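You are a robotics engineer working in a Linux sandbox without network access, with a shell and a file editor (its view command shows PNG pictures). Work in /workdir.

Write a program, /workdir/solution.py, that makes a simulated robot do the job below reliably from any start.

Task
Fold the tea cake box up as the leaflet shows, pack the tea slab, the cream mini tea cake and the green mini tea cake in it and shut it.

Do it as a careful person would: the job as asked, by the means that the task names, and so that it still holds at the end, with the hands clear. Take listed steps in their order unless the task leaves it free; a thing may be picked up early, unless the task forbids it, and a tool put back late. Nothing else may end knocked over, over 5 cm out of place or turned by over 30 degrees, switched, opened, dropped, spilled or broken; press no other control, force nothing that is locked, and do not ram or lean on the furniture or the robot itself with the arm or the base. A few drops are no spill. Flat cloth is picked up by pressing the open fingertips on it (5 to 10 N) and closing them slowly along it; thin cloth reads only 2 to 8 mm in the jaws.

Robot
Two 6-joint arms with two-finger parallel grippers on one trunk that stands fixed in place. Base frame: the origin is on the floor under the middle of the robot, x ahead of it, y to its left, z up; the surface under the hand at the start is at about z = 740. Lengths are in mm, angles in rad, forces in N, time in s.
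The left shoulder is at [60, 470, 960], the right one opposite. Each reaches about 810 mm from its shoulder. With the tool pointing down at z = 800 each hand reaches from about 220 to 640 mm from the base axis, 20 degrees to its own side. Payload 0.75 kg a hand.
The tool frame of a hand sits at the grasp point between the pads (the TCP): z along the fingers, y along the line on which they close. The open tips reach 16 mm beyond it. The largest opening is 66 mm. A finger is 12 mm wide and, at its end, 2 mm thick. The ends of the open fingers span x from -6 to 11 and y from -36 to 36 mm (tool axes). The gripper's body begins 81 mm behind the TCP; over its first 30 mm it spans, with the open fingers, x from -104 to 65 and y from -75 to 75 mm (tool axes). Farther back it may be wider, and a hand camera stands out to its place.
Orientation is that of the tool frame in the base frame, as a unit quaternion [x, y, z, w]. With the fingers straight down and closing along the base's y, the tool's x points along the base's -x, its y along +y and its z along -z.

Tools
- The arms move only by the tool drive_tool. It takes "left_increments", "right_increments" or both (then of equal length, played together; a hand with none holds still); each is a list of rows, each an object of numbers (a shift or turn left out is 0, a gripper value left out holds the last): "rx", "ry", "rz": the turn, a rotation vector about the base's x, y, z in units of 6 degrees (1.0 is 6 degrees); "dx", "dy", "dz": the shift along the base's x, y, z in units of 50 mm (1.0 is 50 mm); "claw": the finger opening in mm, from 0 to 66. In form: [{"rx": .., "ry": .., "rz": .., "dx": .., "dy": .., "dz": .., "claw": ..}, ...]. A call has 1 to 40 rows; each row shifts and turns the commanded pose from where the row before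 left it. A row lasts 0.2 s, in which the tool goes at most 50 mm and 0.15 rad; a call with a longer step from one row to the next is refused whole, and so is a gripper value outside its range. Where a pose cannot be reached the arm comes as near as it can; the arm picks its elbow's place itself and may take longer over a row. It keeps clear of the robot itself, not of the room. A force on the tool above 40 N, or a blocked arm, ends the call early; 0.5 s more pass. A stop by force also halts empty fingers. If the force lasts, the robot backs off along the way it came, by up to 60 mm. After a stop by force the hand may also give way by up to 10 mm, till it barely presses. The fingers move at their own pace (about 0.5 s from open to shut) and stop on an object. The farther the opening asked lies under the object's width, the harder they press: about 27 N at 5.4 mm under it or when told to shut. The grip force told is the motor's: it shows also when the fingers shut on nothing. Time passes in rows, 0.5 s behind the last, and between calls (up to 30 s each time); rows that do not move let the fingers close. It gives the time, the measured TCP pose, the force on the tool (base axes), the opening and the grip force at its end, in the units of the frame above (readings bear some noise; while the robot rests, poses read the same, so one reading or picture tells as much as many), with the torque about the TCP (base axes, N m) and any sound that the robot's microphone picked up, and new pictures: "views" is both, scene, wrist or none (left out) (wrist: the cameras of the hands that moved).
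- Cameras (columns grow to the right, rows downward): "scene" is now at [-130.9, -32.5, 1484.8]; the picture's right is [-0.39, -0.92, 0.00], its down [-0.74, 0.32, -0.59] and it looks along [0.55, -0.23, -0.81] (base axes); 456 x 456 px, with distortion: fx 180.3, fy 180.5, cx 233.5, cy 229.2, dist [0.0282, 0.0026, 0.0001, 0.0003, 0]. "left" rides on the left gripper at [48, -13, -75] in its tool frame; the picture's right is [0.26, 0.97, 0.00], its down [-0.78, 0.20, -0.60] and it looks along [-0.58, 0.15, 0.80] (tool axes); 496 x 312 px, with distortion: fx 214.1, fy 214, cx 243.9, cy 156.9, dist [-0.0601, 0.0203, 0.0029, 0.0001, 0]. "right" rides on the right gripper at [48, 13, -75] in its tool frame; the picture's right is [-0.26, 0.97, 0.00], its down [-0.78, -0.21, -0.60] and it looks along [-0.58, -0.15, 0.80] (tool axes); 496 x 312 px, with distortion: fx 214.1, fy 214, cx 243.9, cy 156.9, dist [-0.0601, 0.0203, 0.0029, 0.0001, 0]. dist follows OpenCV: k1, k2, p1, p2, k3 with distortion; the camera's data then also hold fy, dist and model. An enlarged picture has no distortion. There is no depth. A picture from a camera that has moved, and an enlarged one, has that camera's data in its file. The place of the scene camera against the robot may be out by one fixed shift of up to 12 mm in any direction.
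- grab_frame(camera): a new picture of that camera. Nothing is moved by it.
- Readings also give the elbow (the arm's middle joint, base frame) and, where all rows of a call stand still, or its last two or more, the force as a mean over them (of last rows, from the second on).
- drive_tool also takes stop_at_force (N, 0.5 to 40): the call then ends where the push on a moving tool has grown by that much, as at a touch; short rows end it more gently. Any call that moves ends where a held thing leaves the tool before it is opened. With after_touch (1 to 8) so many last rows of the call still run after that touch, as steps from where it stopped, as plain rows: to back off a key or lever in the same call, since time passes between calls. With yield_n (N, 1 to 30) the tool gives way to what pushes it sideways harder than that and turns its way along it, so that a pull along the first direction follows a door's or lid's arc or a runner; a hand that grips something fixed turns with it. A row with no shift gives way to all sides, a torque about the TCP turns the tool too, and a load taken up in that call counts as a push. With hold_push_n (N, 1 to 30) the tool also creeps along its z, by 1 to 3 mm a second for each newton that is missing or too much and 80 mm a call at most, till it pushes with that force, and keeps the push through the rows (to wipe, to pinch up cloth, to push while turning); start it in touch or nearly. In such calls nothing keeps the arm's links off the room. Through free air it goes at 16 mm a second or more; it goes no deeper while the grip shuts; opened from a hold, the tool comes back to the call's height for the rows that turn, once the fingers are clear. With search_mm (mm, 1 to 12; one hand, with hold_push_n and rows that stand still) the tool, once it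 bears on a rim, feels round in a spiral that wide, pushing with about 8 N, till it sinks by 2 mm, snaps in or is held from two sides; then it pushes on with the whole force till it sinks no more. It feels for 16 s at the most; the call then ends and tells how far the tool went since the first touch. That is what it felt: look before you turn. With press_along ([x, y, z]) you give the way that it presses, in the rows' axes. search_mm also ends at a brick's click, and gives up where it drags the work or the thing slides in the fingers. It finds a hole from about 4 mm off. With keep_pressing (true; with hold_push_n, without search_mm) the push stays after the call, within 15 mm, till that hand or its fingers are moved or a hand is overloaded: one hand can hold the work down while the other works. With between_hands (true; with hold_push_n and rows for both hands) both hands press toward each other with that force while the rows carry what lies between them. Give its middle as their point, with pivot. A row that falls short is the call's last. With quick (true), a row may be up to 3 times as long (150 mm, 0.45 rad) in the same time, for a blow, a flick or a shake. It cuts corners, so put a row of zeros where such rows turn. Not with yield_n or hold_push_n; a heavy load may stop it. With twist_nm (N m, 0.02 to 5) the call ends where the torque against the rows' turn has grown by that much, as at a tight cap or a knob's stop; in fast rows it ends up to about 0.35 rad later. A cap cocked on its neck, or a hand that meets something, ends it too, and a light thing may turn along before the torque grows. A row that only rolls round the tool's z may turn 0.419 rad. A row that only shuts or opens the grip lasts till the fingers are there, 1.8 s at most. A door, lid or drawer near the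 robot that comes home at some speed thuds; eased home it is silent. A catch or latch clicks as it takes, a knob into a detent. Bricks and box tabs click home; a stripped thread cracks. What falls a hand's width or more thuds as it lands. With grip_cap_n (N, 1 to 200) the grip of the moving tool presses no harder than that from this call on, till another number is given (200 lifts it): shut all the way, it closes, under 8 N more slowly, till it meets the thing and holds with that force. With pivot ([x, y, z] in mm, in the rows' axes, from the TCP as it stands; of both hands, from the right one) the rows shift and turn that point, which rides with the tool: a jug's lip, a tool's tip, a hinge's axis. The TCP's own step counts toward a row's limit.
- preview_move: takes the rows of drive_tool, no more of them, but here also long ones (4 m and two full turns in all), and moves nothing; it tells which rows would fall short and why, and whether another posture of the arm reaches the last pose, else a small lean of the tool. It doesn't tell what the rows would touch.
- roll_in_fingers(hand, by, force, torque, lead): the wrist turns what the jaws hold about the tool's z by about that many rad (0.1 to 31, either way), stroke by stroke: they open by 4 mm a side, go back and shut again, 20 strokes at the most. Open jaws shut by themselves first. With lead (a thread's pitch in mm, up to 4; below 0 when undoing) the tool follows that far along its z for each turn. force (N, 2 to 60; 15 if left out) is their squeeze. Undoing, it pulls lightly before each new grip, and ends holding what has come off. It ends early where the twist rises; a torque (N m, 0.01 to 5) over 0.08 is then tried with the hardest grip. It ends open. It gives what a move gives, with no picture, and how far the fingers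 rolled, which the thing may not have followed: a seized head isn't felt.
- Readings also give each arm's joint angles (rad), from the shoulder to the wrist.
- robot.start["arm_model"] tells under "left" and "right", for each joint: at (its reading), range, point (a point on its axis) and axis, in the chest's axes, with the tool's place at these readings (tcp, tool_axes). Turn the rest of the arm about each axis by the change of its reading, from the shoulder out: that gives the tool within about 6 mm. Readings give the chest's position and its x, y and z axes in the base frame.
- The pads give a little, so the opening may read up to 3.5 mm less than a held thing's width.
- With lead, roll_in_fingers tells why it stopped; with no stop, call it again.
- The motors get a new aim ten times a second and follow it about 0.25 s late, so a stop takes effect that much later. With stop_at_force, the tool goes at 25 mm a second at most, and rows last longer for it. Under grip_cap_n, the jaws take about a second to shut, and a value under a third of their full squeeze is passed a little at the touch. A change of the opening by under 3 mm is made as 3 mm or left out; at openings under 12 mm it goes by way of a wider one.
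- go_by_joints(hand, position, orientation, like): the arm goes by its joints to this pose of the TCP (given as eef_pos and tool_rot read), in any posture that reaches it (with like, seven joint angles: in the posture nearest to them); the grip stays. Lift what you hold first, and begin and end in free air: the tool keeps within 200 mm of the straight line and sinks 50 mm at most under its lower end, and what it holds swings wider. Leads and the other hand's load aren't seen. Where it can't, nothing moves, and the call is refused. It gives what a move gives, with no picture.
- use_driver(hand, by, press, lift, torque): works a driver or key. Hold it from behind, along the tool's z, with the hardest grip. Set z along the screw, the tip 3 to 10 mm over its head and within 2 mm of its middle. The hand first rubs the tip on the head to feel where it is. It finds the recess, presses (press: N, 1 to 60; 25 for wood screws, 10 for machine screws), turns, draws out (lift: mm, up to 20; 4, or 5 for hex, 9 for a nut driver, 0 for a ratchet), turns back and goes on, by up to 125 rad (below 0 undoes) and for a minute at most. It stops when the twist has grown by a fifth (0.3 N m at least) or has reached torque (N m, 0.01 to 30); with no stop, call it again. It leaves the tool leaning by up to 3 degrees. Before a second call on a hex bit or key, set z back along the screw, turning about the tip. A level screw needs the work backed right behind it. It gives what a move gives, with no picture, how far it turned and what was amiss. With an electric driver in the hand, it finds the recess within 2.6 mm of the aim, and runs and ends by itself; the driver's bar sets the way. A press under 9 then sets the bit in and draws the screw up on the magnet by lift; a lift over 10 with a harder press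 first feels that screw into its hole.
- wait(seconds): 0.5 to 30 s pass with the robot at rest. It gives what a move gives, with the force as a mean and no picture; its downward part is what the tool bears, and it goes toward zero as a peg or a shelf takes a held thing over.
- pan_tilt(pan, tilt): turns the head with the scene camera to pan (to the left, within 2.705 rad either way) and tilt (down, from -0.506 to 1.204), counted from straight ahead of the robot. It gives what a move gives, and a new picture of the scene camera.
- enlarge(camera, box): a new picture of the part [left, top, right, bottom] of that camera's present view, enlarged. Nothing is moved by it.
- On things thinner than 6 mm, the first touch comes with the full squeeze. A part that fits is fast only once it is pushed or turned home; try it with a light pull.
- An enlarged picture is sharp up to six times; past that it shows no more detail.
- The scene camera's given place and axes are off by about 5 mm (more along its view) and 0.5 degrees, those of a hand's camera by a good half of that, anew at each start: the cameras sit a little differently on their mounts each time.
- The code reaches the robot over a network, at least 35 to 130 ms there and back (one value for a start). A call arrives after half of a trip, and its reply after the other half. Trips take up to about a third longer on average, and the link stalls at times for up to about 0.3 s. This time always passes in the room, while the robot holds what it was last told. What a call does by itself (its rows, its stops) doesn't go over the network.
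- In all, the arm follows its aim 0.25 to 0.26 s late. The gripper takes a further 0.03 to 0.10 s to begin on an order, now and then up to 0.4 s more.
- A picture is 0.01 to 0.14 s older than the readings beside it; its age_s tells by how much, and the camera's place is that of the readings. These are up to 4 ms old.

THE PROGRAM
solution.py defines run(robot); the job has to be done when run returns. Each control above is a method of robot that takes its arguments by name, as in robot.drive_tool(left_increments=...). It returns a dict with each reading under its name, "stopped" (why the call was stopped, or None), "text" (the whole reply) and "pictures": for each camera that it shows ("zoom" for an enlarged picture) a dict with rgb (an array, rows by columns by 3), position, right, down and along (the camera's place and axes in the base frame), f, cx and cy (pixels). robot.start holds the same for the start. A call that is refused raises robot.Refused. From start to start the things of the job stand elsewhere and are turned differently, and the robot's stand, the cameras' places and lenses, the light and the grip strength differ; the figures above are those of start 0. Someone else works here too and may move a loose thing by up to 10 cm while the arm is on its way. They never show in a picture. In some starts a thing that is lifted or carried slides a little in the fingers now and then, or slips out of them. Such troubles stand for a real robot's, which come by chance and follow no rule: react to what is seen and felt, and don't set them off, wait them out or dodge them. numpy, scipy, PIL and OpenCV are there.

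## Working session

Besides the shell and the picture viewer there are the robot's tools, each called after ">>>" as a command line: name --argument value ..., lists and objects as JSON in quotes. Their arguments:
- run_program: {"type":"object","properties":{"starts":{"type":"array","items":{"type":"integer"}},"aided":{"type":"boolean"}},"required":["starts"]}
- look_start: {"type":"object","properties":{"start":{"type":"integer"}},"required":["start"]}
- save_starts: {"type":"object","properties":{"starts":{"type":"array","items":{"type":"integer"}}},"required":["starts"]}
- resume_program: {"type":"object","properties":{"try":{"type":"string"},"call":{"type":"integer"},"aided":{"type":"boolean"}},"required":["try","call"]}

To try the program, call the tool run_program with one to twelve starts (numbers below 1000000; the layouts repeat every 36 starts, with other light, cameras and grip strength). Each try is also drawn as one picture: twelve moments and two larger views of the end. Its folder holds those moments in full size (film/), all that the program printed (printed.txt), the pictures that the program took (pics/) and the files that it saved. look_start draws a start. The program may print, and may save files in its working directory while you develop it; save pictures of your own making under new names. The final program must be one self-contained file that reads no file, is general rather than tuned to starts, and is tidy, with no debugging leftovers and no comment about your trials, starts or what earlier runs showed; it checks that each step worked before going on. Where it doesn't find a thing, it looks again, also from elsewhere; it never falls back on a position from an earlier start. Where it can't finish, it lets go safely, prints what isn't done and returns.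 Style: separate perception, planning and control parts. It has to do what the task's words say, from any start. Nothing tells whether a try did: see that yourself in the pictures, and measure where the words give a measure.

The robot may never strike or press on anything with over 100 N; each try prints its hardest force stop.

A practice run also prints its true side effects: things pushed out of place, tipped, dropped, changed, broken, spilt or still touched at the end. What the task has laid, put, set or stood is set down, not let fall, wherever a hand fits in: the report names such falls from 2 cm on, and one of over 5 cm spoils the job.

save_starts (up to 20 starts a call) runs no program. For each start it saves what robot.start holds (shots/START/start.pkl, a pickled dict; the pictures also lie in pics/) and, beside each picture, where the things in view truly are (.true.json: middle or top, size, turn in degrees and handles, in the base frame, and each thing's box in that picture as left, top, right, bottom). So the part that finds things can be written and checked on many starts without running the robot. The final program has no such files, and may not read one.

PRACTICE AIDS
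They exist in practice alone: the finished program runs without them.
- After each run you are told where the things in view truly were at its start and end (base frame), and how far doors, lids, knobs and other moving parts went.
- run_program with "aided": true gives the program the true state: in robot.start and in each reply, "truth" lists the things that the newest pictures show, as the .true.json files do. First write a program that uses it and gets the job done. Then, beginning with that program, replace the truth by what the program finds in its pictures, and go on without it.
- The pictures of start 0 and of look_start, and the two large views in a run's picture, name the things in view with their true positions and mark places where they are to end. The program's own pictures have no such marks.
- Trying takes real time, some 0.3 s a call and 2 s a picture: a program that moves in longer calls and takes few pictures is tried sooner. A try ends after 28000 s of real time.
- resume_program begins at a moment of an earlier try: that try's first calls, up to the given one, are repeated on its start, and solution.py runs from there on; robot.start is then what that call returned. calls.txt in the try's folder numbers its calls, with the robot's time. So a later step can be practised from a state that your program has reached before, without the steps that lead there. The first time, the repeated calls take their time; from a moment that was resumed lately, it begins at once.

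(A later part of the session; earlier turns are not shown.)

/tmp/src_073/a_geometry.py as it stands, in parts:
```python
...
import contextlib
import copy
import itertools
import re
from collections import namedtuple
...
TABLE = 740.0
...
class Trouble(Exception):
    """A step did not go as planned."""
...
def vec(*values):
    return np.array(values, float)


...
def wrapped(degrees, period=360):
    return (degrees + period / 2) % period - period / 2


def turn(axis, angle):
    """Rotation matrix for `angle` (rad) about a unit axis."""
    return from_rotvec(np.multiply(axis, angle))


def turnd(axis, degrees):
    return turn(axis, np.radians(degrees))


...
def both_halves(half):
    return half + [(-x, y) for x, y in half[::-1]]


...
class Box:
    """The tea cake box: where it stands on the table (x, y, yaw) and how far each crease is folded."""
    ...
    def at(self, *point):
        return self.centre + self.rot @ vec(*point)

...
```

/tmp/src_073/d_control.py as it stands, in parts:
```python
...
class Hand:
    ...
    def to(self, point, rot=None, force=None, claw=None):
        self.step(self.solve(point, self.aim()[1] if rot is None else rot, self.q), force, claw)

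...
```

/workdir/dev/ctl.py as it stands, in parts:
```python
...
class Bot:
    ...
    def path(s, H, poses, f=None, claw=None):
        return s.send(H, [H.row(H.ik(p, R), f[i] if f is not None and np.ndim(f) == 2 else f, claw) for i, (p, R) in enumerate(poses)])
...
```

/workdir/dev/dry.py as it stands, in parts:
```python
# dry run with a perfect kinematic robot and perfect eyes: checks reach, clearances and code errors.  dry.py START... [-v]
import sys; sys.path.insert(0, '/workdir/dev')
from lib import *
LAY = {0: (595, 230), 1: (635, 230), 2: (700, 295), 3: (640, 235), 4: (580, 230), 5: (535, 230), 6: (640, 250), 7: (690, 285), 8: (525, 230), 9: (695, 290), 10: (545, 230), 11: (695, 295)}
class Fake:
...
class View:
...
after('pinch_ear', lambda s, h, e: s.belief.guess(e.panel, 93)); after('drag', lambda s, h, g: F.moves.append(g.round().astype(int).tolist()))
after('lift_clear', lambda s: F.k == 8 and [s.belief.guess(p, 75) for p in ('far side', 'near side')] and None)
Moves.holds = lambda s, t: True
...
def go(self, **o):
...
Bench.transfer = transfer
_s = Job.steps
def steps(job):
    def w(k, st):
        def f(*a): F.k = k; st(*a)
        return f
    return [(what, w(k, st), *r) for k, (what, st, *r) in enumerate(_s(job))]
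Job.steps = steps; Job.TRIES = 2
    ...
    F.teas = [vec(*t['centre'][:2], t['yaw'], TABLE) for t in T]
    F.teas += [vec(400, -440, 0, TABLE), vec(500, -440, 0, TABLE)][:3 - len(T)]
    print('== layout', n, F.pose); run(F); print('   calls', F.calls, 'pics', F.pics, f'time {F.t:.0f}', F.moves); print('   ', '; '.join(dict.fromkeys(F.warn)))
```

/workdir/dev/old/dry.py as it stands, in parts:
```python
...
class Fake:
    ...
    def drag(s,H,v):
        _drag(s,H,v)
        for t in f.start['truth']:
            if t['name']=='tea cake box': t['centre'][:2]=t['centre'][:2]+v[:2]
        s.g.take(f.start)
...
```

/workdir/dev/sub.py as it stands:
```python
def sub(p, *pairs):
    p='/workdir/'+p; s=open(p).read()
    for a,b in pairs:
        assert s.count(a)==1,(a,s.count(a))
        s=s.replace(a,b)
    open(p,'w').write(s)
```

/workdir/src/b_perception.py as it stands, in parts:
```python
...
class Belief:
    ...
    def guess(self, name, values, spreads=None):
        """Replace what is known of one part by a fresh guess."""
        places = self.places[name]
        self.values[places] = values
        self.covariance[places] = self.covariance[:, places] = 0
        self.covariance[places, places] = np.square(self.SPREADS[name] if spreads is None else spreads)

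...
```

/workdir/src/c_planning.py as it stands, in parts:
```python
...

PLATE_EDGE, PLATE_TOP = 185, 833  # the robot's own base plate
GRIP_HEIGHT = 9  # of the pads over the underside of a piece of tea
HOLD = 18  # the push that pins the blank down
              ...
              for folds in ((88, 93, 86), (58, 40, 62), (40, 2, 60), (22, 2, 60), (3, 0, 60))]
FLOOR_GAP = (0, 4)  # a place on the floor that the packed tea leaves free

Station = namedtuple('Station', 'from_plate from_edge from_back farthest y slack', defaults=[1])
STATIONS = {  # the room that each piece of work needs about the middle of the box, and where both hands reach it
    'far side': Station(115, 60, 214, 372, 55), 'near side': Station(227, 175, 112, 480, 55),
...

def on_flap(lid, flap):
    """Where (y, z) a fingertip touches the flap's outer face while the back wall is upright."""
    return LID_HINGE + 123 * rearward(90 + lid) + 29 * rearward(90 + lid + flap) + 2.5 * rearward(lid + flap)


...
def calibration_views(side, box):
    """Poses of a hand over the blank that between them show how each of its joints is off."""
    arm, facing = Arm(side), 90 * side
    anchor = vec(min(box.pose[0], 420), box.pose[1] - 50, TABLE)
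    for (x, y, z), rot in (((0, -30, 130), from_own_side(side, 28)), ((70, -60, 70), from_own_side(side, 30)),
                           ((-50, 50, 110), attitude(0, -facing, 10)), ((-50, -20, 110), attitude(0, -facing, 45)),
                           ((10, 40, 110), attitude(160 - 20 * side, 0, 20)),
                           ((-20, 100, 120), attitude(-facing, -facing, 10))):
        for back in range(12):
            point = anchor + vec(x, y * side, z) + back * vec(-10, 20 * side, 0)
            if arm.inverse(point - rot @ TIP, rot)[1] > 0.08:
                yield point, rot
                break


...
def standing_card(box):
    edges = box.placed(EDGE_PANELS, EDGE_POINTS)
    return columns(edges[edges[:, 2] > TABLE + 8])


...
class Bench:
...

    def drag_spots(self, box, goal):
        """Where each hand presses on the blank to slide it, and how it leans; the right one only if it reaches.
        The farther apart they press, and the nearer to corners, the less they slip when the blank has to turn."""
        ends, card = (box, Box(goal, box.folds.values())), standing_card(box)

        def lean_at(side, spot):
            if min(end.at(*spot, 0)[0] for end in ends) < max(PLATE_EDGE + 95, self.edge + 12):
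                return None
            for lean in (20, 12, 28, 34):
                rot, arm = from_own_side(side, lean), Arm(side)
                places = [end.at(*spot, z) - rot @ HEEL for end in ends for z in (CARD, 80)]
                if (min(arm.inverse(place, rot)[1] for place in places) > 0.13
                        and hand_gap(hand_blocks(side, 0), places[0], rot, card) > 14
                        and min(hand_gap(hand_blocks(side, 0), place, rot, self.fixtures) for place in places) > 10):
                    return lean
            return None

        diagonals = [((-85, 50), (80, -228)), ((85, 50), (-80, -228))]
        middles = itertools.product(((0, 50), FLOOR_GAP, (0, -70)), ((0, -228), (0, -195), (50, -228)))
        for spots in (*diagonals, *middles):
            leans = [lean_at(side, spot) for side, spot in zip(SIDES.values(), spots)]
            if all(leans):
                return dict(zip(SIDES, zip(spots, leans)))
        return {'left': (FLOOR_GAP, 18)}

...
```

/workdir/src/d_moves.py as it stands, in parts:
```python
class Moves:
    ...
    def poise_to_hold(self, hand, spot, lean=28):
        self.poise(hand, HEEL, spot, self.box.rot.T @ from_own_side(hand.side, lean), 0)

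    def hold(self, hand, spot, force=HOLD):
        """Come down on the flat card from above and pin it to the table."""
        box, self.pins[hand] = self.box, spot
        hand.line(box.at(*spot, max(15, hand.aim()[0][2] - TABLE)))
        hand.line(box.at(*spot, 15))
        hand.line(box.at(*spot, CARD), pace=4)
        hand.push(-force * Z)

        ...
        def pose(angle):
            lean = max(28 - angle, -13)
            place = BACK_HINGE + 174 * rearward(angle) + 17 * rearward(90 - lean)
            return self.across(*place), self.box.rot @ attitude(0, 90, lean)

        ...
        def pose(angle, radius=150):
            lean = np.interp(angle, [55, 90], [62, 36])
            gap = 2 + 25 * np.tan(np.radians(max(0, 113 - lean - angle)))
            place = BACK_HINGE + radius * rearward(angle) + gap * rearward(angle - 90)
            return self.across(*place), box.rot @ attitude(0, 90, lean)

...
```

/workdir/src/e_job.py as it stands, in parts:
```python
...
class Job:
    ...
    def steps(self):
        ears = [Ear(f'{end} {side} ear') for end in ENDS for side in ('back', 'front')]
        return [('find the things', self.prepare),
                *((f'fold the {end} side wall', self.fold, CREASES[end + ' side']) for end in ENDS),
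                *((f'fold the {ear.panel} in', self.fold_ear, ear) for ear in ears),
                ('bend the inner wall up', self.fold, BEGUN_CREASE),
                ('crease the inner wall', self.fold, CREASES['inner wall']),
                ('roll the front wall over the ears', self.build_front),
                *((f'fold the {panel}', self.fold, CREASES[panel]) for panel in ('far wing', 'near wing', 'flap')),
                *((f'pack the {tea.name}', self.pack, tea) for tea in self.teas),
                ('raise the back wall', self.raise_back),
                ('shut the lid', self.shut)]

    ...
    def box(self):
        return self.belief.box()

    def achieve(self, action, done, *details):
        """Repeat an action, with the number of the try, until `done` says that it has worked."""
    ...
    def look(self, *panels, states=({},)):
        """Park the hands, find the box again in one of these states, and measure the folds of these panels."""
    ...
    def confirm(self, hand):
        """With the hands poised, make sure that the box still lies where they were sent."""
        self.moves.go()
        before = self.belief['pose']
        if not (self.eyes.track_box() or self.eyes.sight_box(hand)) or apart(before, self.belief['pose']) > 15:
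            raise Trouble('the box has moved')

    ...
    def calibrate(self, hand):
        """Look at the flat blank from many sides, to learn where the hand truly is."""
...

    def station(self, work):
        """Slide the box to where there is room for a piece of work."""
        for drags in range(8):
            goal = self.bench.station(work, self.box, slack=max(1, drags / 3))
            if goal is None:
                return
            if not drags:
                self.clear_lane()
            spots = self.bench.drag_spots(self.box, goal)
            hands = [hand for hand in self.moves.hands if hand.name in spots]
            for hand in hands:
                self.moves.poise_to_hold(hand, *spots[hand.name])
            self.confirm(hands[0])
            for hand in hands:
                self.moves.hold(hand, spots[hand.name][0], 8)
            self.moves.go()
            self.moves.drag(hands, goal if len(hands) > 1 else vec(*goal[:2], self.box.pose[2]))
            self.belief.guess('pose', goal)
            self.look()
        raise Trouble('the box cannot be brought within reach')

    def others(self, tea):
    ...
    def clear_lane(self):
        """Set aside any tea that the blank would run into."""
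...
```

View /tmp/a.png

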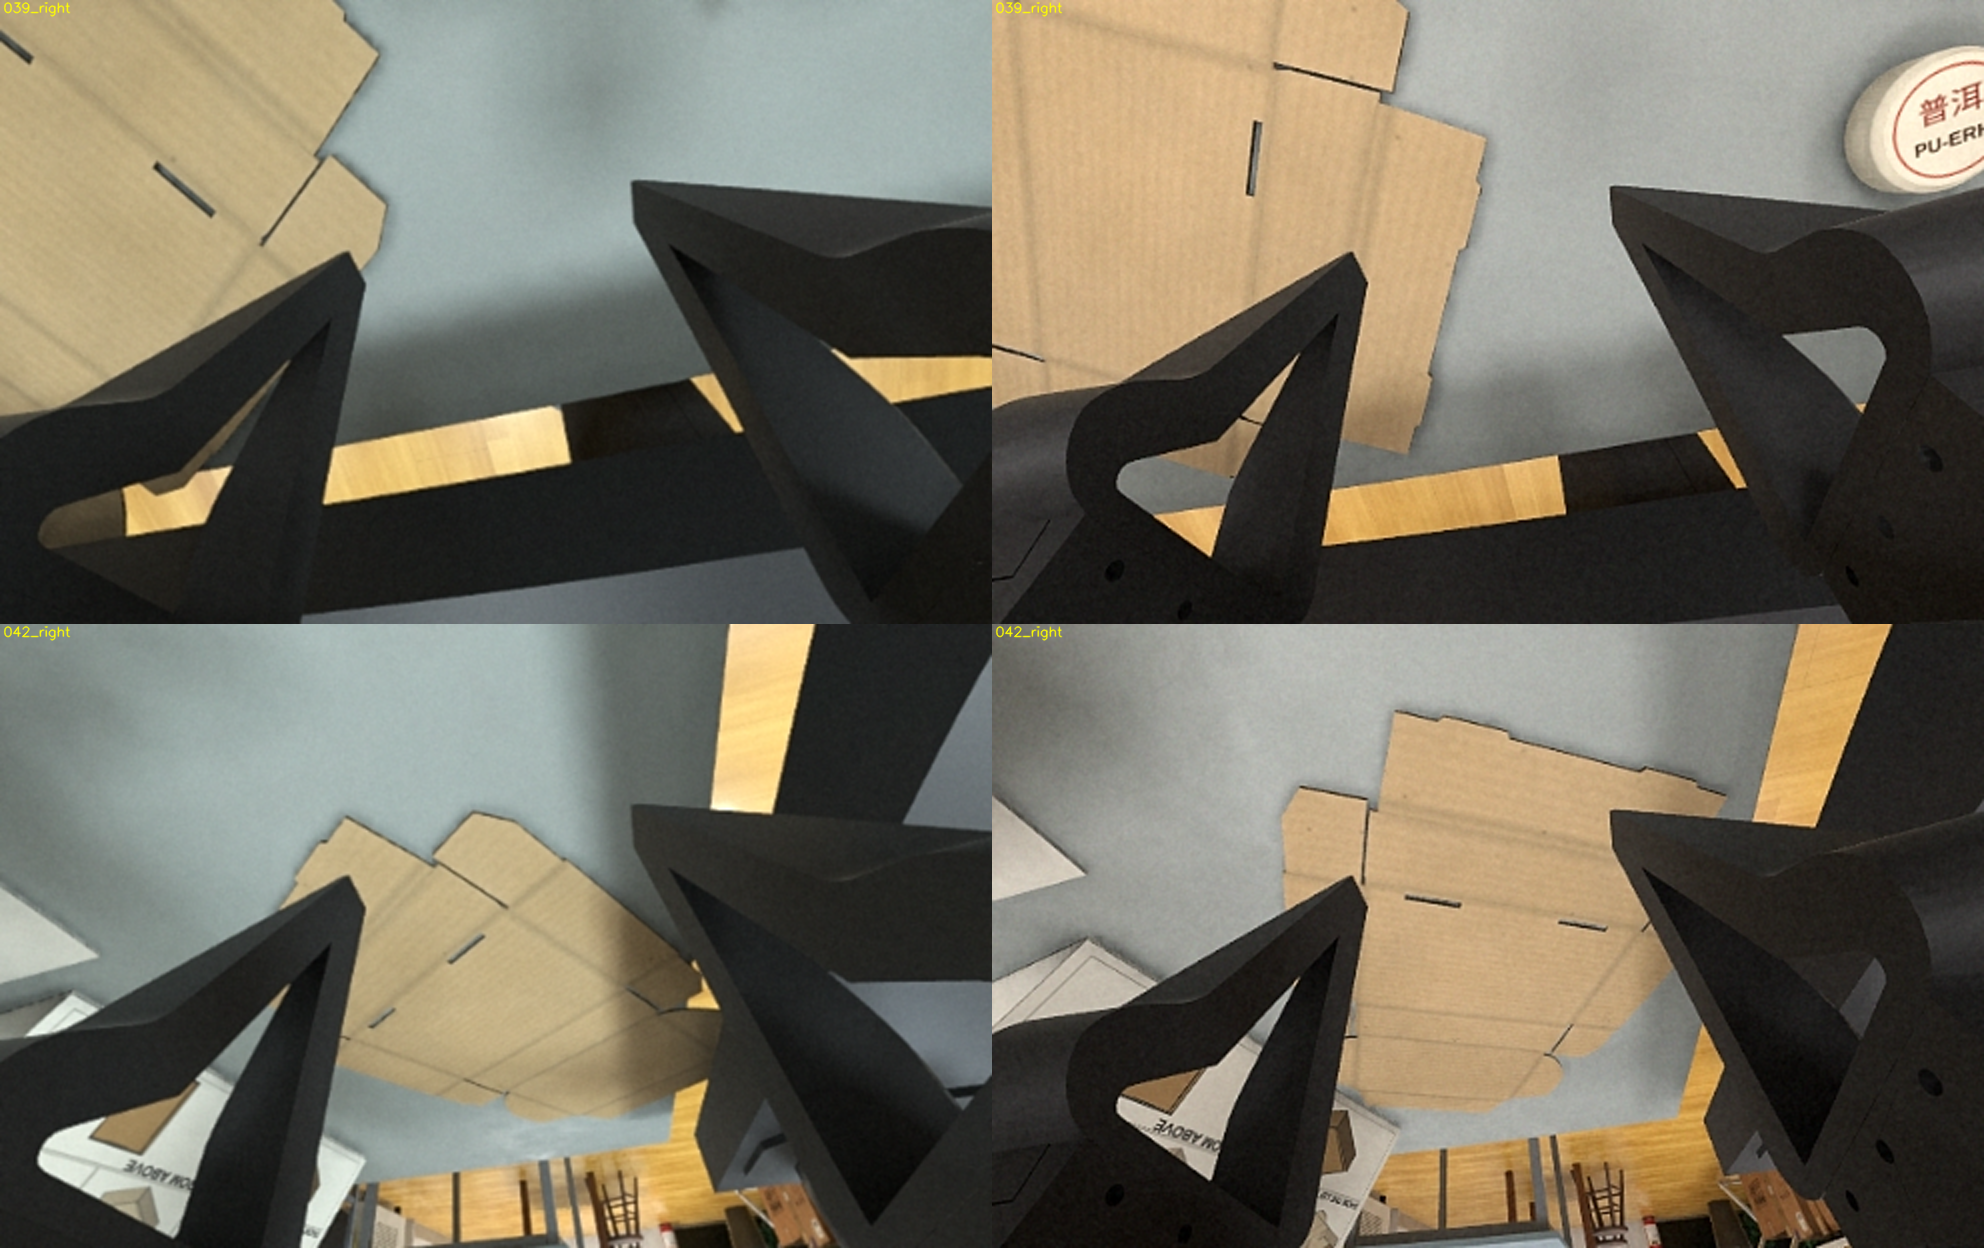

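```bash
cd /workdir
python3 - <<'EOF'
import sys; sys.path.insert(0,'/workdir/dev')
from sub import sub
sub('src/c_planning.py',
("""PLATE_EDGE, PLATE_TOP = 185, 833  # the robot's own base plate
""","""PLATE_EDGE, PLATE_TOP = 185, 833  # the robot's own base plate; flat card passes under it
PILLAR = [(70, y) for y in range(-70, 71, 20)]  # the front of what carries that plate
"""),
("""FLOOR_GAP = (0, 4)  # a place on the floor that the packed tea leaves free
""","""FLOOR_GAP = (0, 4)  # a place on the floor that the packed tea leaves free
BLANK_MIDDLE, BLANK_RADIUS = vec(0, -50, 0), 245  # the circle round the flat blank
TURNING_SPOTS = both_halves([(72, 148), (122, 90), (80, 42), (122, 0), (122, -88), (112, -192), (72, -220)])
"""),
("""def on_flap(lid, flap):""",'''def is_askew(box):
    """Whether the box lies too far from having its lid toward the right hand to be righted in one slide."""
    return abs(box.pose[2]) > 42


def on_flap(lid, flap):'''),
('''    def drag_spots(self, box, goal):
        """Where each hand presses on the blank to slide it, and how it leans; the right one only if it reaches.
        The farther apart they press, and the nearer to corners, the less they slip when the blank has to turn."""
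        ends, card = (box, Box(goal, box.folds.values())), standing_card(box)

        def lean_at(side, spot):
''','''    def turning_place(self):
        """Where the flat blank has the most room to turn about its middle, between the two arms if possible."""
        places = np.array(list(itertools.product(range(self.edge + 30, 460, 4), range(30, 240, 20))))
        room = np.linalg.norm(places[:, None] - np.vstack([self.clutter, PILLAR]), axis=2).min(1) - BLANK_RADIUS
        return vec(*places[np.argmax(np.minimum(room, 30) - places[:, 1] / 8)], TABLE)

    def next_turn(self, box):
        """The next pose of a blank that lies askew: it is brought to the turning place, and turned there in steps."""
        place = self.turning_place()
        arrived = (abs(box.at(*BLANK_MIDDLE) - place)[:2] < (20, 60)).all()
        for step in (55, 40, 25, 0) if arrived else (0,):
            yaw = box.pose[2] - np.clip(box.pose[2], -step, step)
            goal = vec(*(place - turnd(Z, yaw) @ BLANK_MIDDLE)[:2], yaw)
            if len(self.drag_spots(box, goal)) > 1:
                break
        return goal

    def drag_spots(self, box, goal):
        """Where each hand presses on the blank to slide it, and how it leans; the right one only if it reaches.
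        The farther apart they press, and the nearer to corners, the less they slip when the blank has to turn."""
        ends, card = (box, Box(goal, box.folds.values())), standing_card(box)

        def abreast(spots):
            return min(end.at(*spots[0], 0)[1] - end.at(*spots[1], 0)[1] for end in ends)

        @functools.cache
        def lean_at(side, spot):
'''),
('''        diagonals = [((-85, 50), (80, -228)), ((85, 50), (-80, -228))]
        middles = itertools.product(((0, 50), FLOOR_GAP, (0, -70)), ((0, -228), (0, -195), (50, -228)))
        for spots in (*diagonals, *middles):
''','''        if is_askew(box):
            pairs = [spots for spots in itertools.permutations(TURNING_SPOTS, 2) if abreast(spots) > 140]
            pairs.sort(key=abreast, reverse=True)
        else:
            pairs = [((-85, 50), (80, -228)), ((85, 50), (-80, -228)),
                     *itertools.product(((0, 50), FLOOR_GAP, (0, -70)), ((0, -228), (0, -195), (50, -228)))]
        for spots in pairs:
'''))
sub('src/a_geometry.py',("import copy\n","import copy\nimport functools\n"))
sub('src/e_job.py',
("""        return [('find the things', self.prepare),
""","""        return [('find the things', self.prepare),
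                ('lay the blank square', self.turn_round),
"""),
('''    def station(self, work):
''','''    def turn_round(self):
        """Turn a blank that lies askew till its lid is toward the right hand."""
        if is_askew(self.box):
            self.achieve(self.try_turn, lambda: self.look() and not is_askew(self.box))
            for hand in self.moves.hands:
                self.calibrate(hand)

    def try_turn(self, _):
        for _ in range(8):
            self.clear_lane()
            if not is_askew(self.box):
                return
            self.slide(self.bench.next_turn(self.box))

    def station(self, work):
'''),
('''            spots = self.bench.drag_spots(self.box, goal)
            hands = [hand for hand in self.moves.hands if hand.name in spots]
            for hand in hands:
                self.moves.poise_to_hold(hand, *spots[hand.name])
            self.confirm(hands[0])
            for hand in hands:
                self.moves.hold(hand, spots[hand.name][0], 8)
            self.moves.go()
            self.moves.drag(hands, goal if len(hands) > 1 else vec(*goal[:2], self.box.pose[2]))
            self.belief.guess('pose', goal)
            self.look()
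        raise Trouble('the box cannot be brought within reach')
''','''            self.slide(goal)
        raise Trouble('the box cannot be brought within reach')

    def slide(self, goal):
        """Drag the box toward a pose with the fingertips, and see where it has got to."""
        spots = self.bench.drag_spots(self.box, goal)
        hands = [hand for hand in self.moves.hands if hand.name in spots]
        for hand in hands:
            self.moves.poise_to_hold(hand, *spots[hand.name])
        self.confirm(hands[0])
        for hand in hands:
            self.moves.hold(hand, spots[hand.name][0], 8)
        self.moves.go()
        self.moves.drag(hands, goal if len(hands) > 1 else vec(*goal[:2], self.box.pose[2]))
        self.belief.guess('pose', goal)
        self.look()
'''))
sub('dev/dry.py',("11: (695, 295)}","11: (695, 295), 32: (600, 236), 35: (588, 236)}"),("F.k == 8","F.k == 9"),
("    F.teas +=","    if '-r' in sys.argv: F.pose = vec(*Box(F.pose, [0] * 15).at(0, -100, 0)[:2], wrapped(F.pose[2] + 180))\n    F.teas +="))
EOF
sed -i "s/^_s = Job.steps/_d = Bench.drag_spots\n_sl = Job.slide\ndef slide(s, goal):\n    if '-v' in sys.argv and is_askew(s.box): print('   slide', s.box.pose, '->', goal, s.bench.drag_spots(s.box, goal), s.bench.turning_place())\n    _sl(s, goal)\nJob.slide = slide\n_s = Job.steps/" dev/dry.py
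time python3 dev/dry.py 32 35 -v
```

```text
== layout 32 [ 360.   311.  -147.2]
   transfer green cake [ 371. -189. -132.] f60 l20 -> [ 460. -307.    0.] f60 l20
   transfer tea slab [407. -73. 116.] f-64 l20 -> [ 400. -407.    0.] f0 l20
   slide [ 360.   311.  -147.2] -> [ 361.1  -12.  -147.2] {'left': ((0, 4), 18)} [334.  30. 740.]
   slide [ 361.1  -12.  -147.2] -> [384.   28.1 -92.2] {'left': ((-122, -88), 20), 'right': ((122, 90), 20)} [334.  30. 740.]
   slide [384.   28.1 -92.2] -> [364.2  69.8 -37.2] {'left': ((-122, 90), 20), 'right': ((122, -88), 20)} [334.  30. 740.]
   transfer tea slab [ 400. -407.    0.] f180 l12 -> [392.   6.   0.] f180 l12
   transfer cream cake [ 337. -294.   25.] f-75 l28 -> [422.  61.   0.] f-105 l28
   transfer green cake [ 460. -307.    0.] f-60 l12 -> [346.  61.   0.] f-60 l12
The box is folded, packed and shut.
   calls 309 pics 139 time 954 [[361, -12, -147], [384, 28, -92], [364, 70, -37], [364, 55, -37], [420, 55, 0], [380, 40, 0], [399, 45, 0], [384, 47, 0], [377, 95, 0], [413, 128, 0], [384, 42, 0]]
    8:bite<pry hands=8; 8:pry<try_fold hands=8; 8:pry<try_fold hands=12; 8:pry<try_fold hands=13; 8:pry<try_fold hands=14; 8:pry<try_fold hands=9; 8:pry<try_fold hands=6; 8:pry<try_fold hands=3; 8:lift_clear<fold hands=8; 10:lift_clear<build_front hands=15; 18:tip_lid<try_shut card=-13
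== layout 35 [372.1 269.1 151.5]
   transfer green cake [ 353. -284.   82.] f0 l20 -> [ 340. -307.    0.] f0 l20
   transfer tea slab [ 449. -139.  172.] f172 l12 -> [ 460. -357.    0.] f180 l12
   transfer cream cake [ 331. -111.  -83.] f-15 l20 -> [ 340. -407.    0.] f-15 l20
   slide [372.1 269.1 151.5] -> [306.2 -13.9 151.5] {'left': ((72, -220), 20), 'right': ((-72, 148), 28)} [330.  30. 740.]
   slide [306.2 -13.9 151.5] -> [280.3  24.3  96.5] {'left': ((112, -192), 20), 'right': ((-122, 0), 20)} [330.  30. 740.]
   slide [280.3  24.3  96.5] -> [296.9  67.4  41.5] {'left': ((122, -88), 20), 'right': ((-112, -192), 20)} [330.  30. 740.]
   transfer tea slab [ 460. -357.    0.] f180 l12 -> [392.   6.   0.] f180 l12
   transfer cream cake [ 340. -407.    0.] f-30 l20 -> [422.  61.   0.] f-105 l20
   transfer green cake [ 340. -307.    0.] f-60 l12 -> [346.  61.   0.] f-60 l12
The box is folded, packed and shut.
   calls 321 pics 143 time 987 [[306, -14, 152], [280, 24, 97], [297, 67, 42], [308, 55, 0], [420, 55, 0], [380, 40, 0], [399, 45, 0], [384, 47, 0], [374, 95, 0], [413, 128, 0], [384, 42, 0]]
    1:calibrate<turn_round plate=-5; 1:calibrate<turn_round plate=-4; 8:bite<pry hands=8; 8:pry<try_fold hands=8; 8:pry<try_fold hands=12; 8:pry<try_fold hands=13; 8:pry<try_fold hands=14; 8:pry<try_fold hands=9; 8:pry<try_fold hands=6; 8:pry<try_fold hands=3; 8:lift_clear<fold hands=8; 10:lift_clear<build_front hands=15; 18:tip_lid<try_shut card=-13
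real	1m8.437s
user	1m7.835s
sys	0m0.580s
```

```bash
cd /workdir && python3 - <<'EOF'
import sys; sys.path.insert(0,'/workdir/dev')
from sub import sub
sub('src/c_planning.py',
('''        if is_askew(box):
            pairs = [spots for spots in itertools.permutations(TURNING_SPOTS, 2) if abreast(spots) > 140]
            pairs.sort(key=abreast, reverse=True)
        else:
            pairs = [((-85, 50), (80, -228)), ((85, 50), (-80, -228)),
                     *itertools.product(((0, 50), FLOOR_GAP, (0, -70)), ((0, -228), (0, -195), (50, -228)))]
        for spots in pairs:
''','''        pairs = [] if is_askew(box) else list(SLIDING_SPOTS)
        if not len(card):
            wide = [spots for spots in itertools.permutations(TURNING_SPOTS, 2) if abreast(spots) > 140]
            pairs += sorted(wide, key=abreast, reverse=True)
        for spots in pairs:
'''),
("""TURNING_SPOTS =""","""# Where the two hands press to slide the box at any stage, and where either one may press while the blank is flat.
SLIDING_SPOTS = [((-85, 50), (80, -228)), ((85, 50), (-80, -228)),
                 *itertools.product(((0, 50), FLOOR_GAP, (0, -70)), ((0, -228), (0, -195), (50, -228)))]
TURNING_SPOTS ="""),
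("anchor = vec(min(box.pose[0], 420),","anchor = vec(np.clip(box.pose[0], 325, 420),"))
sub('src/e_job.py',
("""            self.clear_lane()
            if not is_askew(self.box):
                return
""","""            if not is_askew(self.box):
                return
            self.clear_lane()
"""),
("""        self.moves.drag(hands, goal if len(hands) > 1 else vec(*goal[:2], self.box.pose[2]))
""","""        if len(hands) == 1:
            goal = vec(*goal[:2], self.box.pose[2])
        self.moves.drag(hands, goal)
"""))
sub('dev/dry.py',("if '-v' in sys.argv and is_askew(s.box):","if '-v' in sys.argv and F.k < 3:"),("    return [(what, w(k, st), *r) for k, (what, st, *r) in enumerate(_s(job))]","    return [(what, w(k, st), *r) for k, (what, st, *r) in enumerate(_s(job))][:3 if '-s' in sys.argv else 99]"))
EOF
(python3 dev/dry.py 32 35 0 1 2 3 4 -v -s > /tmp/d1.txt 2>&1 &  python3 dev/dry.py 0 2 5 8 9 10 -v -s -r > /tmp/d2.txt 2>&1; wait); grep -v transfer /tmp/d1.txt; echo; grep -v transfer /tmp/d2.txt
```

```text
== layout 32 [ 360.   311.  -147.2]
   slide [ 360.   311.  -147.2] -> [ 361.1  -12.  -147.2] {'left': ((0, 4), 18)} [334.  30. 740.]
   slide [ 361.1  -12.  -147.2] -> [384.   28.1 -92.2] {'left': ((-122, -88), 20), 'right': ((122, 90), 20)} [334.  30. 740.]
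   slide [384.   28.1 -92.2] -> [364.2  69.8 -37.2] {'left': ((-122, 90), 20), 'right': ((122, -88), 20)} [334.  30. 740.]
   slide [364.2  69.8 -37.2] -> [364.  55.   0.] {'left': ((-72, 148), 20), 'right': ((72, -220), 20)} [334.  30. 740.]
The box is folded, packed and shut.
   calls 84 pics 52 time 283 [[361, -12, -147], [384, 28, -92], [364, 70, -37], [364, 55, 0]]
    
== layout 35 [372.1 269.1 151.5]
   slide [372.1 269.1 151.5] -> [306.2 -13.9 151.5] {'left': ((72, -220), 20), 'right': ((-72, 148), 28)} [330.  30. 740.]
   slide [306.2 -13.9 151.5] -> [280.3  24.3  96.5] {'left': ((112, -192), 20), 'right': ((-122, 0), 20)} [330.  30. 740.]
   slide [280.3  24.3  96.5] -> [296.9  67.4  41.5] {'left': ((122, -88), 20), 'right': ((-112, -192), 20)} [330.  30. 740.]
   slide [296.9  67.4  41.5] -> [308.  55.   0.] {'left': ((0, 4), 20), 'right': ((0, -228), 20)} [330.  30. 740.]
The box is folded, packed and shut.
   calls 96 pics 56 time 313 [[306, -14, 152], [280, 24, 97], [297, 67, 42], [308, 55, 0]]
    
== layout 0 [318.4  71.9  -0.1]
   slide [318.4  71.9  -0.1] -> [318.4  55.    0. ] {'left': ((0, 50), 20), 'right': ((0, -228), 20)} [336.  30. 740.]
The box is folded, packed and shut.
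   calls 46 pics 24 time 151 [[318, 55, 0]]
    
== layout 1 [454.7 256.9 -38.1]
   slide [454.7 256.9 -38.1] -> [364.  55.   0.] {'left': ((0, 50), 20), 'right': ((0, -228), 20)} [348.  30. 740.]
The box is folded, packed and shut.
   calls 70 pics 32 time 196 [[364, 55, 0]]
    
== layout 2 [490.9 215.7 -14.6]
   slide [490.9 215.7 -14.6] -> [364.  55.   0.] {'left': ((0, 50), 20), 'right': ((0, -228), 20)} [346.  30. 740.]
The box is folded, packed and shut.
   calls 58 pics 28 time 178 [[364, 55, 0]]
    
== layout 3 [415.3 173.7 -22.3]
   slide [415.3 173.7 -22.3] -> [364.  55.   0.] {'left': ((0, 50), 20), 'right': ((0, -228), 20)} [346.  30. 740.]
The box is folded, packed and shut.
   calls 58 pics 28 time 177 [[364, 55, 0]]
    
== layout 4 [359.   79.1  30.3]
   slide [359.   79.1  30.3] -> [358.  55.   0.] {'left': ((0, 50), 20), 'right': ((0, -228), 20)} [328.  30. 740.]
The box is folded, packed and shut.
   calls 46 pics 24 time 148 [[358, 55, 0]]
    

== layout 0 [318.2 -28.  179.9]
   slide [318.2 -28.  179.9] -> [303.8  -8.3 139.9] {'left': ((-72, -220), 20), 'right': ((-122, 90), 20)} [336.  30. 740.]
   slide [303.8  -8.3 139.9] -> [286.2  34.4  84.9] {'left': ((112, -192), 20), 'right': ((-122, -88), 20)} [336.  30. 740.]
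   slide [286.2  34.4  84.9] -> [311.1  73.3  29.9] {'left': ((122, 0), 20), 'right': ((-112, -192), 20)} [336.  30. 740.]
   slide [311.1  73.3  29.9] -> [311.1  55.    0. ] {'left': ((0, 50), 20), 'right': ((0, -228), 20)} [336.  30. 740.]
The box is folded, packed and shut.
   calls 72 pics 48 time 262 [[304, -8, 140], [286, 34, 85], [311, 73, 30], [311, 55, 0]]
    
== layout 2 [465.8 118.9 165.4]
   slide [465.8 118.9 165.4] -> [333.4 -18.4 165.4] {'left': ((72, -220), 20), 'right': ((-72, 148), 20)} [346.  30. 740.]
   slide [333.4 -18.4 165.4] -> [299.1  12.5 110.4] {'left': ((72, -220), 20), 'right': ((-122, 0), 20)} [346.  30. 740.]
   slide [299.1  12.5 110.4] -> [304.8  58.4  55.4] {'left': ((122, -88), 20), 'right': ((-122, -88), 20)} [346.  30. 740.]
   slide [304.8  58.4  55.4] -> [332.7  78.2  15.4] {'left': ((80, 42), 20), 'right': ((-72, -220), 20)} [346.  30. 740.]
   slide [332.7  78.2  15.4] -> [360.  55.   0.] {'left': ((0, 50), 20), 'right': ((0, -228), 20)} [346.  30. 740.]
The box is folded, packed and shut.
   calls 88 pics 55 time 299 [[333, -18, 165], [299, 13, 110], [305, 58, 55], [333, 78, 15], [360, 55, 0]]
    
== layout 5 [388.7   3.9 177.1]
   slide [388.7   3.9 177.1] -> [273.5 180.1 177.1] {'left': ((0, 4), 18)} [276. 230. 740.]
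   slide [273.5 180.1 177.1] -> [252.6 185.8 152.1] {'left': ((-72, -220), 20), 'right': ((-122, 90), 28)} [276. 230. 740.]
   slide [252.6 185.8 152.1] -> [236.1 199.8 127.1] {'left': ((72, -220), 20), 'right': ((-122, 0), 34)} [276. 230. 740.]
   slide [236.1 199.8 127.1] -> [236.1 199.8 127.1] {'left': ((112, -192), 20), 'right': ((-122, 0), 20)} [276. 230. 740.]
   slide [236.1 199.8 127.1] -> [236.1 199.8 127.1] {'left': ((112, -192), 20), 'right': ((-122, 0), 20)} [276. 230. 740.]
   slide [236.1 199.8 127.1] -> [236.1 199.8 127.1] {'left': ((112, -192), 20), 'right': ((-122, 0), 20)} [276. 230. 740.]
   slide [236.1 199.8 127.1] -> [236.1 199.8 127.1] {'left': ((112, -192), 20), 'right': ((-122, 0), 20)} [276. 230. 740.]
   slide [236.1 199.8 127.1] -> [236.1 199.8 127.1] {'left': ((112, -192), 20), 'right': ((-122, 0), 20)} [276. 230. 740.]
   slide [236.1 199.8 127.1] -> [236.1 199.8 127.1] {'left': ((112, -192), 20), 'right': ((-122, 0), 20)} [276. 230. 740.]
   slide [236.1 199.8 127.1] -> [236.1 199.8 127.1] {'left': ((112, -192), 20), 'right': ((-122, 0), 20)} [276. 230. 740.]
   slide [236.1 199.8 127.1] -> [236.1 199.8 127.1] {'left': ((112, -192), 20), 'right': ((-122, 0), 20)} [276. 230. 740.]
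   slide [236.1 199.8 127.1] -> [236.1 199.8 127.1] {'left': ((112, -192), 20), 'right': ((-122, 0), 20)} [276. 230. 740.]
   slide [236.1 199.8 127.1] -> [236.1 199.8 127.1] {'left': ((112, -192), 20), 'right': ((-122, 0), 20)} [276. 230. 740.]
   slide [236.1 199.8 127.1] -> [236.1 199.8 127.1] {'left': ((112, -192), 20), 'right': ((-122, 0), 20)} [276. 230. 740.]
   slide [236.1 199.8 127.1] -> [236.1 199.8 127.1] {'left': ((112, -192), 20), 'right': ((-122, 0), 20)} [276. 230. 740.]
   slide [236.1 199.8 127.1] -> [236.1 199.8 127.1] {'left': ((112, -192), 20), 'right': ((-122, 0), 20)} [276. 230. 740.]
   TROUBLE step 1 it did not hold
Stopped, because it did not hold. Not done: lay the blank square; fold the far side wall
   calls 94 pics 68 time 350 [[273, 180, 177], [253, 186, 152], [236, 200, 127], [236, 200, 127], [236, 200, 127], [236, 200, 127], [236, 200, 127], [236, 200, 127], [236, 200, 127], [236, 200, 127], [236, 200, 127], [236, 200, 127], [236, 200, 127], [236, 200, 127], [236, 200, 127], [236, 200, 127]]
    
== layout 8 [341.2  35.  179. ]
   slide [341.2  35.  179. ] -> [271.1 180.  179. ] {'left': ((-72, -220), 20), 'right': ((-72, 148), 20)} [272. 230. 740.]
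   slide [271.1 180.  179. ] -> [250.1 185.1 154. ] {'left': ((-72, -220), 20), 'right': ((-122, 90), 28)} [272. 230. 740.]
   slide [250.1 185.1 154. ] -> [250.1 185.1 154. ] {'left': ((72, -220), 20), 'right': ((-122, 90), 20)} [272. 230. 740.]
   slide [250.1 185.1 154. ] -> [250.1 185.1 154. ] {'left': ((72, -220), 20), 'right': ((-122, 90), 20)} [272. 230. 740.]
   slide [250.1 185.1 154. ] -> [250.1 185.1 154. ] {'left': ((72, -220), 20), 'right': ((-122, 90), 20)} [272. 230. 740.]
   slide [250.1 185.1 154. ] -> [250.1 185.1 154. ] {'left': ((72, -220), 20), 'right': ((-122, 90), 20)} [272. 230. 740.]
   slide [250.1 185.1 154. ] -> [250.1 185.1 154. ] {'left': ((72, -220), 20), 'right': ((-122, 90), 20)} [272. 230. 740.]
   slide [250.1 185.1 154. ] -> [250.1 185.1 154. ] {'left': ((72, -220), 20), 'right': ((-122, 90), 20)} [272. 230. 740.]
   slide [250.1 185.1 154. ] -> [250.1 185.1 154. ] {'left': ((72, -220), 20), 'right': ((-122, 90), 20)} [272. 230. 740.]
   slide [250.1 185.1 154. ] -> [250.1 185.1 154. ] {'left': ((72, -220), 20), 'right': ((-122, 90), 20)} [272. 230. 740.]
   slide [250.1 185.1 154. ] -> [250.1 185.1 154. ] {'left': ((72, -220), 20), 'right': ((-122, 90), 20)} [272. 230. 740.]
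   slide [250.1 185.1 154. ] -> [250.1 185.1 154. ] {'left': ((72, -220), 20), 'right': ((-122, 90), 20)} [272. 230. 740.]
   slide [250.1 185.1 154. ] -> [250.1 185.1 154. ] {'left': ((72, -220), 20), 'right': ((-122, 90), 20)} [272. 230. 740.]
   slide [250.1 185.1 154. ] -> [250.1 185.1 154. ] {'left': ((72, -220), 20), 'right': ((-122, 90), 20)} [272. 230. 740.]
   slide [250.1 185.1 154. ] -> [250.1 185.1 154. ] {'left': ((72, -220), 20), 'right': ((-122, 90), 20)} [272. 230. 740.]
   slide [250.1 185.1 154. ] -> [250.1 185.1 154. ] {'left': ((72, -220), 20), 'right': ((-122, 90), 20)} [272. 230. 740.]
   TROUBLE step 1 it did not hold
Stopped, because it did not hold. Not done: lay the blank square; fold the far side wall
   calls 106 pics 72 time 377 [[271, 180, 179], [250, 185, 154], [250, 185, 154], [250, 185, 154], [250, 185, 154], [250, 185, 154], [250, 185, 154], [250, 185, 154], [250, 185, 154], [250, 185, 154], [250, 185, 154], [250, 185, 154], [250, 185, 154], [250, 185, 154], [250, 185, 154], [250, 185, 154]]
    
== layout 9 [468.8  96.2 164.8]
   slide [468.8  96.2 164.8] -> [332.9 -18.2 164.8] {'left': ((72, -220), 20), 'right': ((-72, 148), 20)} [346.  30. 740.]
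   slide [332.9 -18.2 164.8] -> [299.   13.1 109.8] {'left': ((72, -220), 20), 'right': ((-122, 0), 20)} [346.  30. 740.]
   slide [299.   13.1 109.8] -> [305.1  58.8  54.8] {'left': ((122, -88), 20), 'right': ((-122, -88), 20)} [346.  30. 740.]
   slide [305.1  58.8  54.8] -> [333.2  78.3  14.8] {'left': ((122, 90), 20), 'right': ((-72, -220), 20)} [346.  30. 740.]
   slide [333.2  78.3  14.8] -> [356.  55.   0.] {'left': ((0, 50), 20), 'right': ((0, -228), 20)} [346.  30. 740.]
The box is folded, packed and shut.
   calls 100 pics 59 time 317 [[333, -18, 165], [299, 13, 110], [305, 59, 55], [333, 78, 15], [356, 55, 0]]
    
== layout 10 [ 350.8  119.2 -165. ]
   slide [ 350.8  119.2 -165. ] -> [ 297.   181.7 -165. ] {'left': ((-72, -220), 20), 'right': ((-72, 148), 20)} [284. 230. 740.]
   slide [ 297.   181.7 -165. ] -> [ 297.   181.7 -165. ] {'left': ((-72, -220), 20), 'right': ((-72, 148), 20)} [284. 230. 740.]
   slide [ 297.   181.7 -165. ] -> [ 297.   181.7 -165. ] {'left': ((-72, -220), 20), 'right': ((-72, 148), 20)} [284. 230. 740.]
   slide [ 297.   181.7 -165. ] -> [ 297.   181.7 -165. ] {'left': ((-72, -220), 20), 'right': ((-72, 148), 20)} [284. 230. 740.]
   slide [ 297.   181.7 -165. ] -> [ 297.   181.7 -165. ] {'left': ((-72, -220), 20), 'right': ((-72, 148), 20)} [284. 230. 740.]
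   slide [ 297.   181.7 -165. ] -> [ 297.   181.7 -165. ] {'left': ((-72, -220), 20), 'right': ((-72, 148), 20)} [284. 230. 740.]
   slide [ 297.   181.7 -165. ] -> [ 297.   181.7 -165. ] {'left': ((-72, -220), 20), 'right': ((-72, 148), 20)} [284. 230. 740.]
   slide [ 297.   181.7 -165. ] -> [ 297.   181.7 -165. ] {'left': ((-72, -220), 20), 'right': ((-72, 148), 20)} [284. 230. 740.]
   slide [ 297.   181.7 -165. ] -> [ 297.   181.7 -165. ] {'left': ((-72, -220), 20), 'right': ((-72, 148), 20)} [284. 230. 740.]
   slide [ 297.   181.7 -165. ] -> [ 297.   181.7 -165. ] {'left': ((-72, -220), 20), 'right': ((-72, 148), 20)} [284. 230. 740.]
   slide [ 297.   181.7 -165. ] -> [ 297.   181.7 -165. ] {'left': ((-72, -220), 20), 'right': ((-72, 148), 20)} [284. 230. 740.]
   slide [ 297.   181.7 -165. ] -> [ 297.   181.7 -165. ] {'left': ((-72, -220), 20), 'right': ((-72, 148), 20)} [284. 230. 740.]
   slide [ 297.   181.7 -165. ] -> [ 297.   181.7 -165. ] {'left': ((-72, -220), 20), 'right': ((-72, 148), 20)} [284. 230. 740.]
   slide [ 297.   181.7 -165. ] -> [ 297.   181.7 -165. ] {'left': ((-72, -220), 20), 'right': ((-72, 148), 20)} [284. 230. 740.]
   slide [ 297.   181.7 -165. ] -> [ 297.   181.7 -165. ] {'left': ((-72, -220), 20), 'right': ((-72, 148), 20)} [284. 230. 740.]
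   slide [ 297.   181.7 -165. ] -> [ 297.   181.7 -165. ] {'left': ((-72, -220), 20), 'right': ((-72, 148), 20)} [284. 230. 740.]
   TROUBLE step 1 it did not hold
Stopped, because it did not hold. Not done: lay the blank square; fold the far side wall
   calls 119 pics 76 time 394 [[297, 182, -165], [297, 182, -165], [297, 182, -165], [297, 182, -165], [297, 182, -165], [297, 182, -165], [297, 182, -165], [297, 182, -165], [297, 182, -165], [297, 182, -165], [297, 182, -165], [297, 182, -165], [297, 182, -165], [297, 182, -165], [297, 182, -165], [297, 182, -165]]
    
```

```bash
cd /workdir && python3 - <<'EOF'
import sys; sys.path.insert(0,'/workdir/dev')
from sub import sub
sub('src/c_planning.py',
('''        place = self.turning_place()
        arrived = (abs(box.at(*BLANK_MIDDLE) - place)[:2] < (20, 60)).all()
        for step in (55, 40, 25, 0) if arrived else (0,):
            yaw = box.pose[2] - np.clip(box.pose[2], -step, step)
            goal = vec(*(place - turnd(Z, yaw) @ BLANK_MIDDLE)[:2], yaw)
            if len(self.drag_spots(box, goal)) > 1:
                break
        return goal
''','''        place = self.turning_place()

        def turned(step):
            yaw = box.pose[2] - np.clip(box.pose[2], -step, step)
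            return vec(*(place - turnd(Z, yaw) @ BLANK_MIDDLE)[:2], yaw)

        if (abs(box.at(*BLANK_MIDDLE) - place)[:2] > (20, 60)).any():
            return turned(0)
        for step in (55, 40, 25, 12):
            if len(self.drag_spots(box, turned(step))) > 1:
                return turned(step)
        raise Trouble('there is no room to turn the blank')
'''))
EOF
python3 dev/dry.py 32 -s && python3 dev/b.py -l 2
```

```text
== layout 32 [ 360.   311.  -147.2]
The box is folded, packed and shut.
   calls 84 pics 52 time 283 [[361, -12, -147], [384, 28, -92], [364, 70, -37], [364, 55, 0]]
    
```

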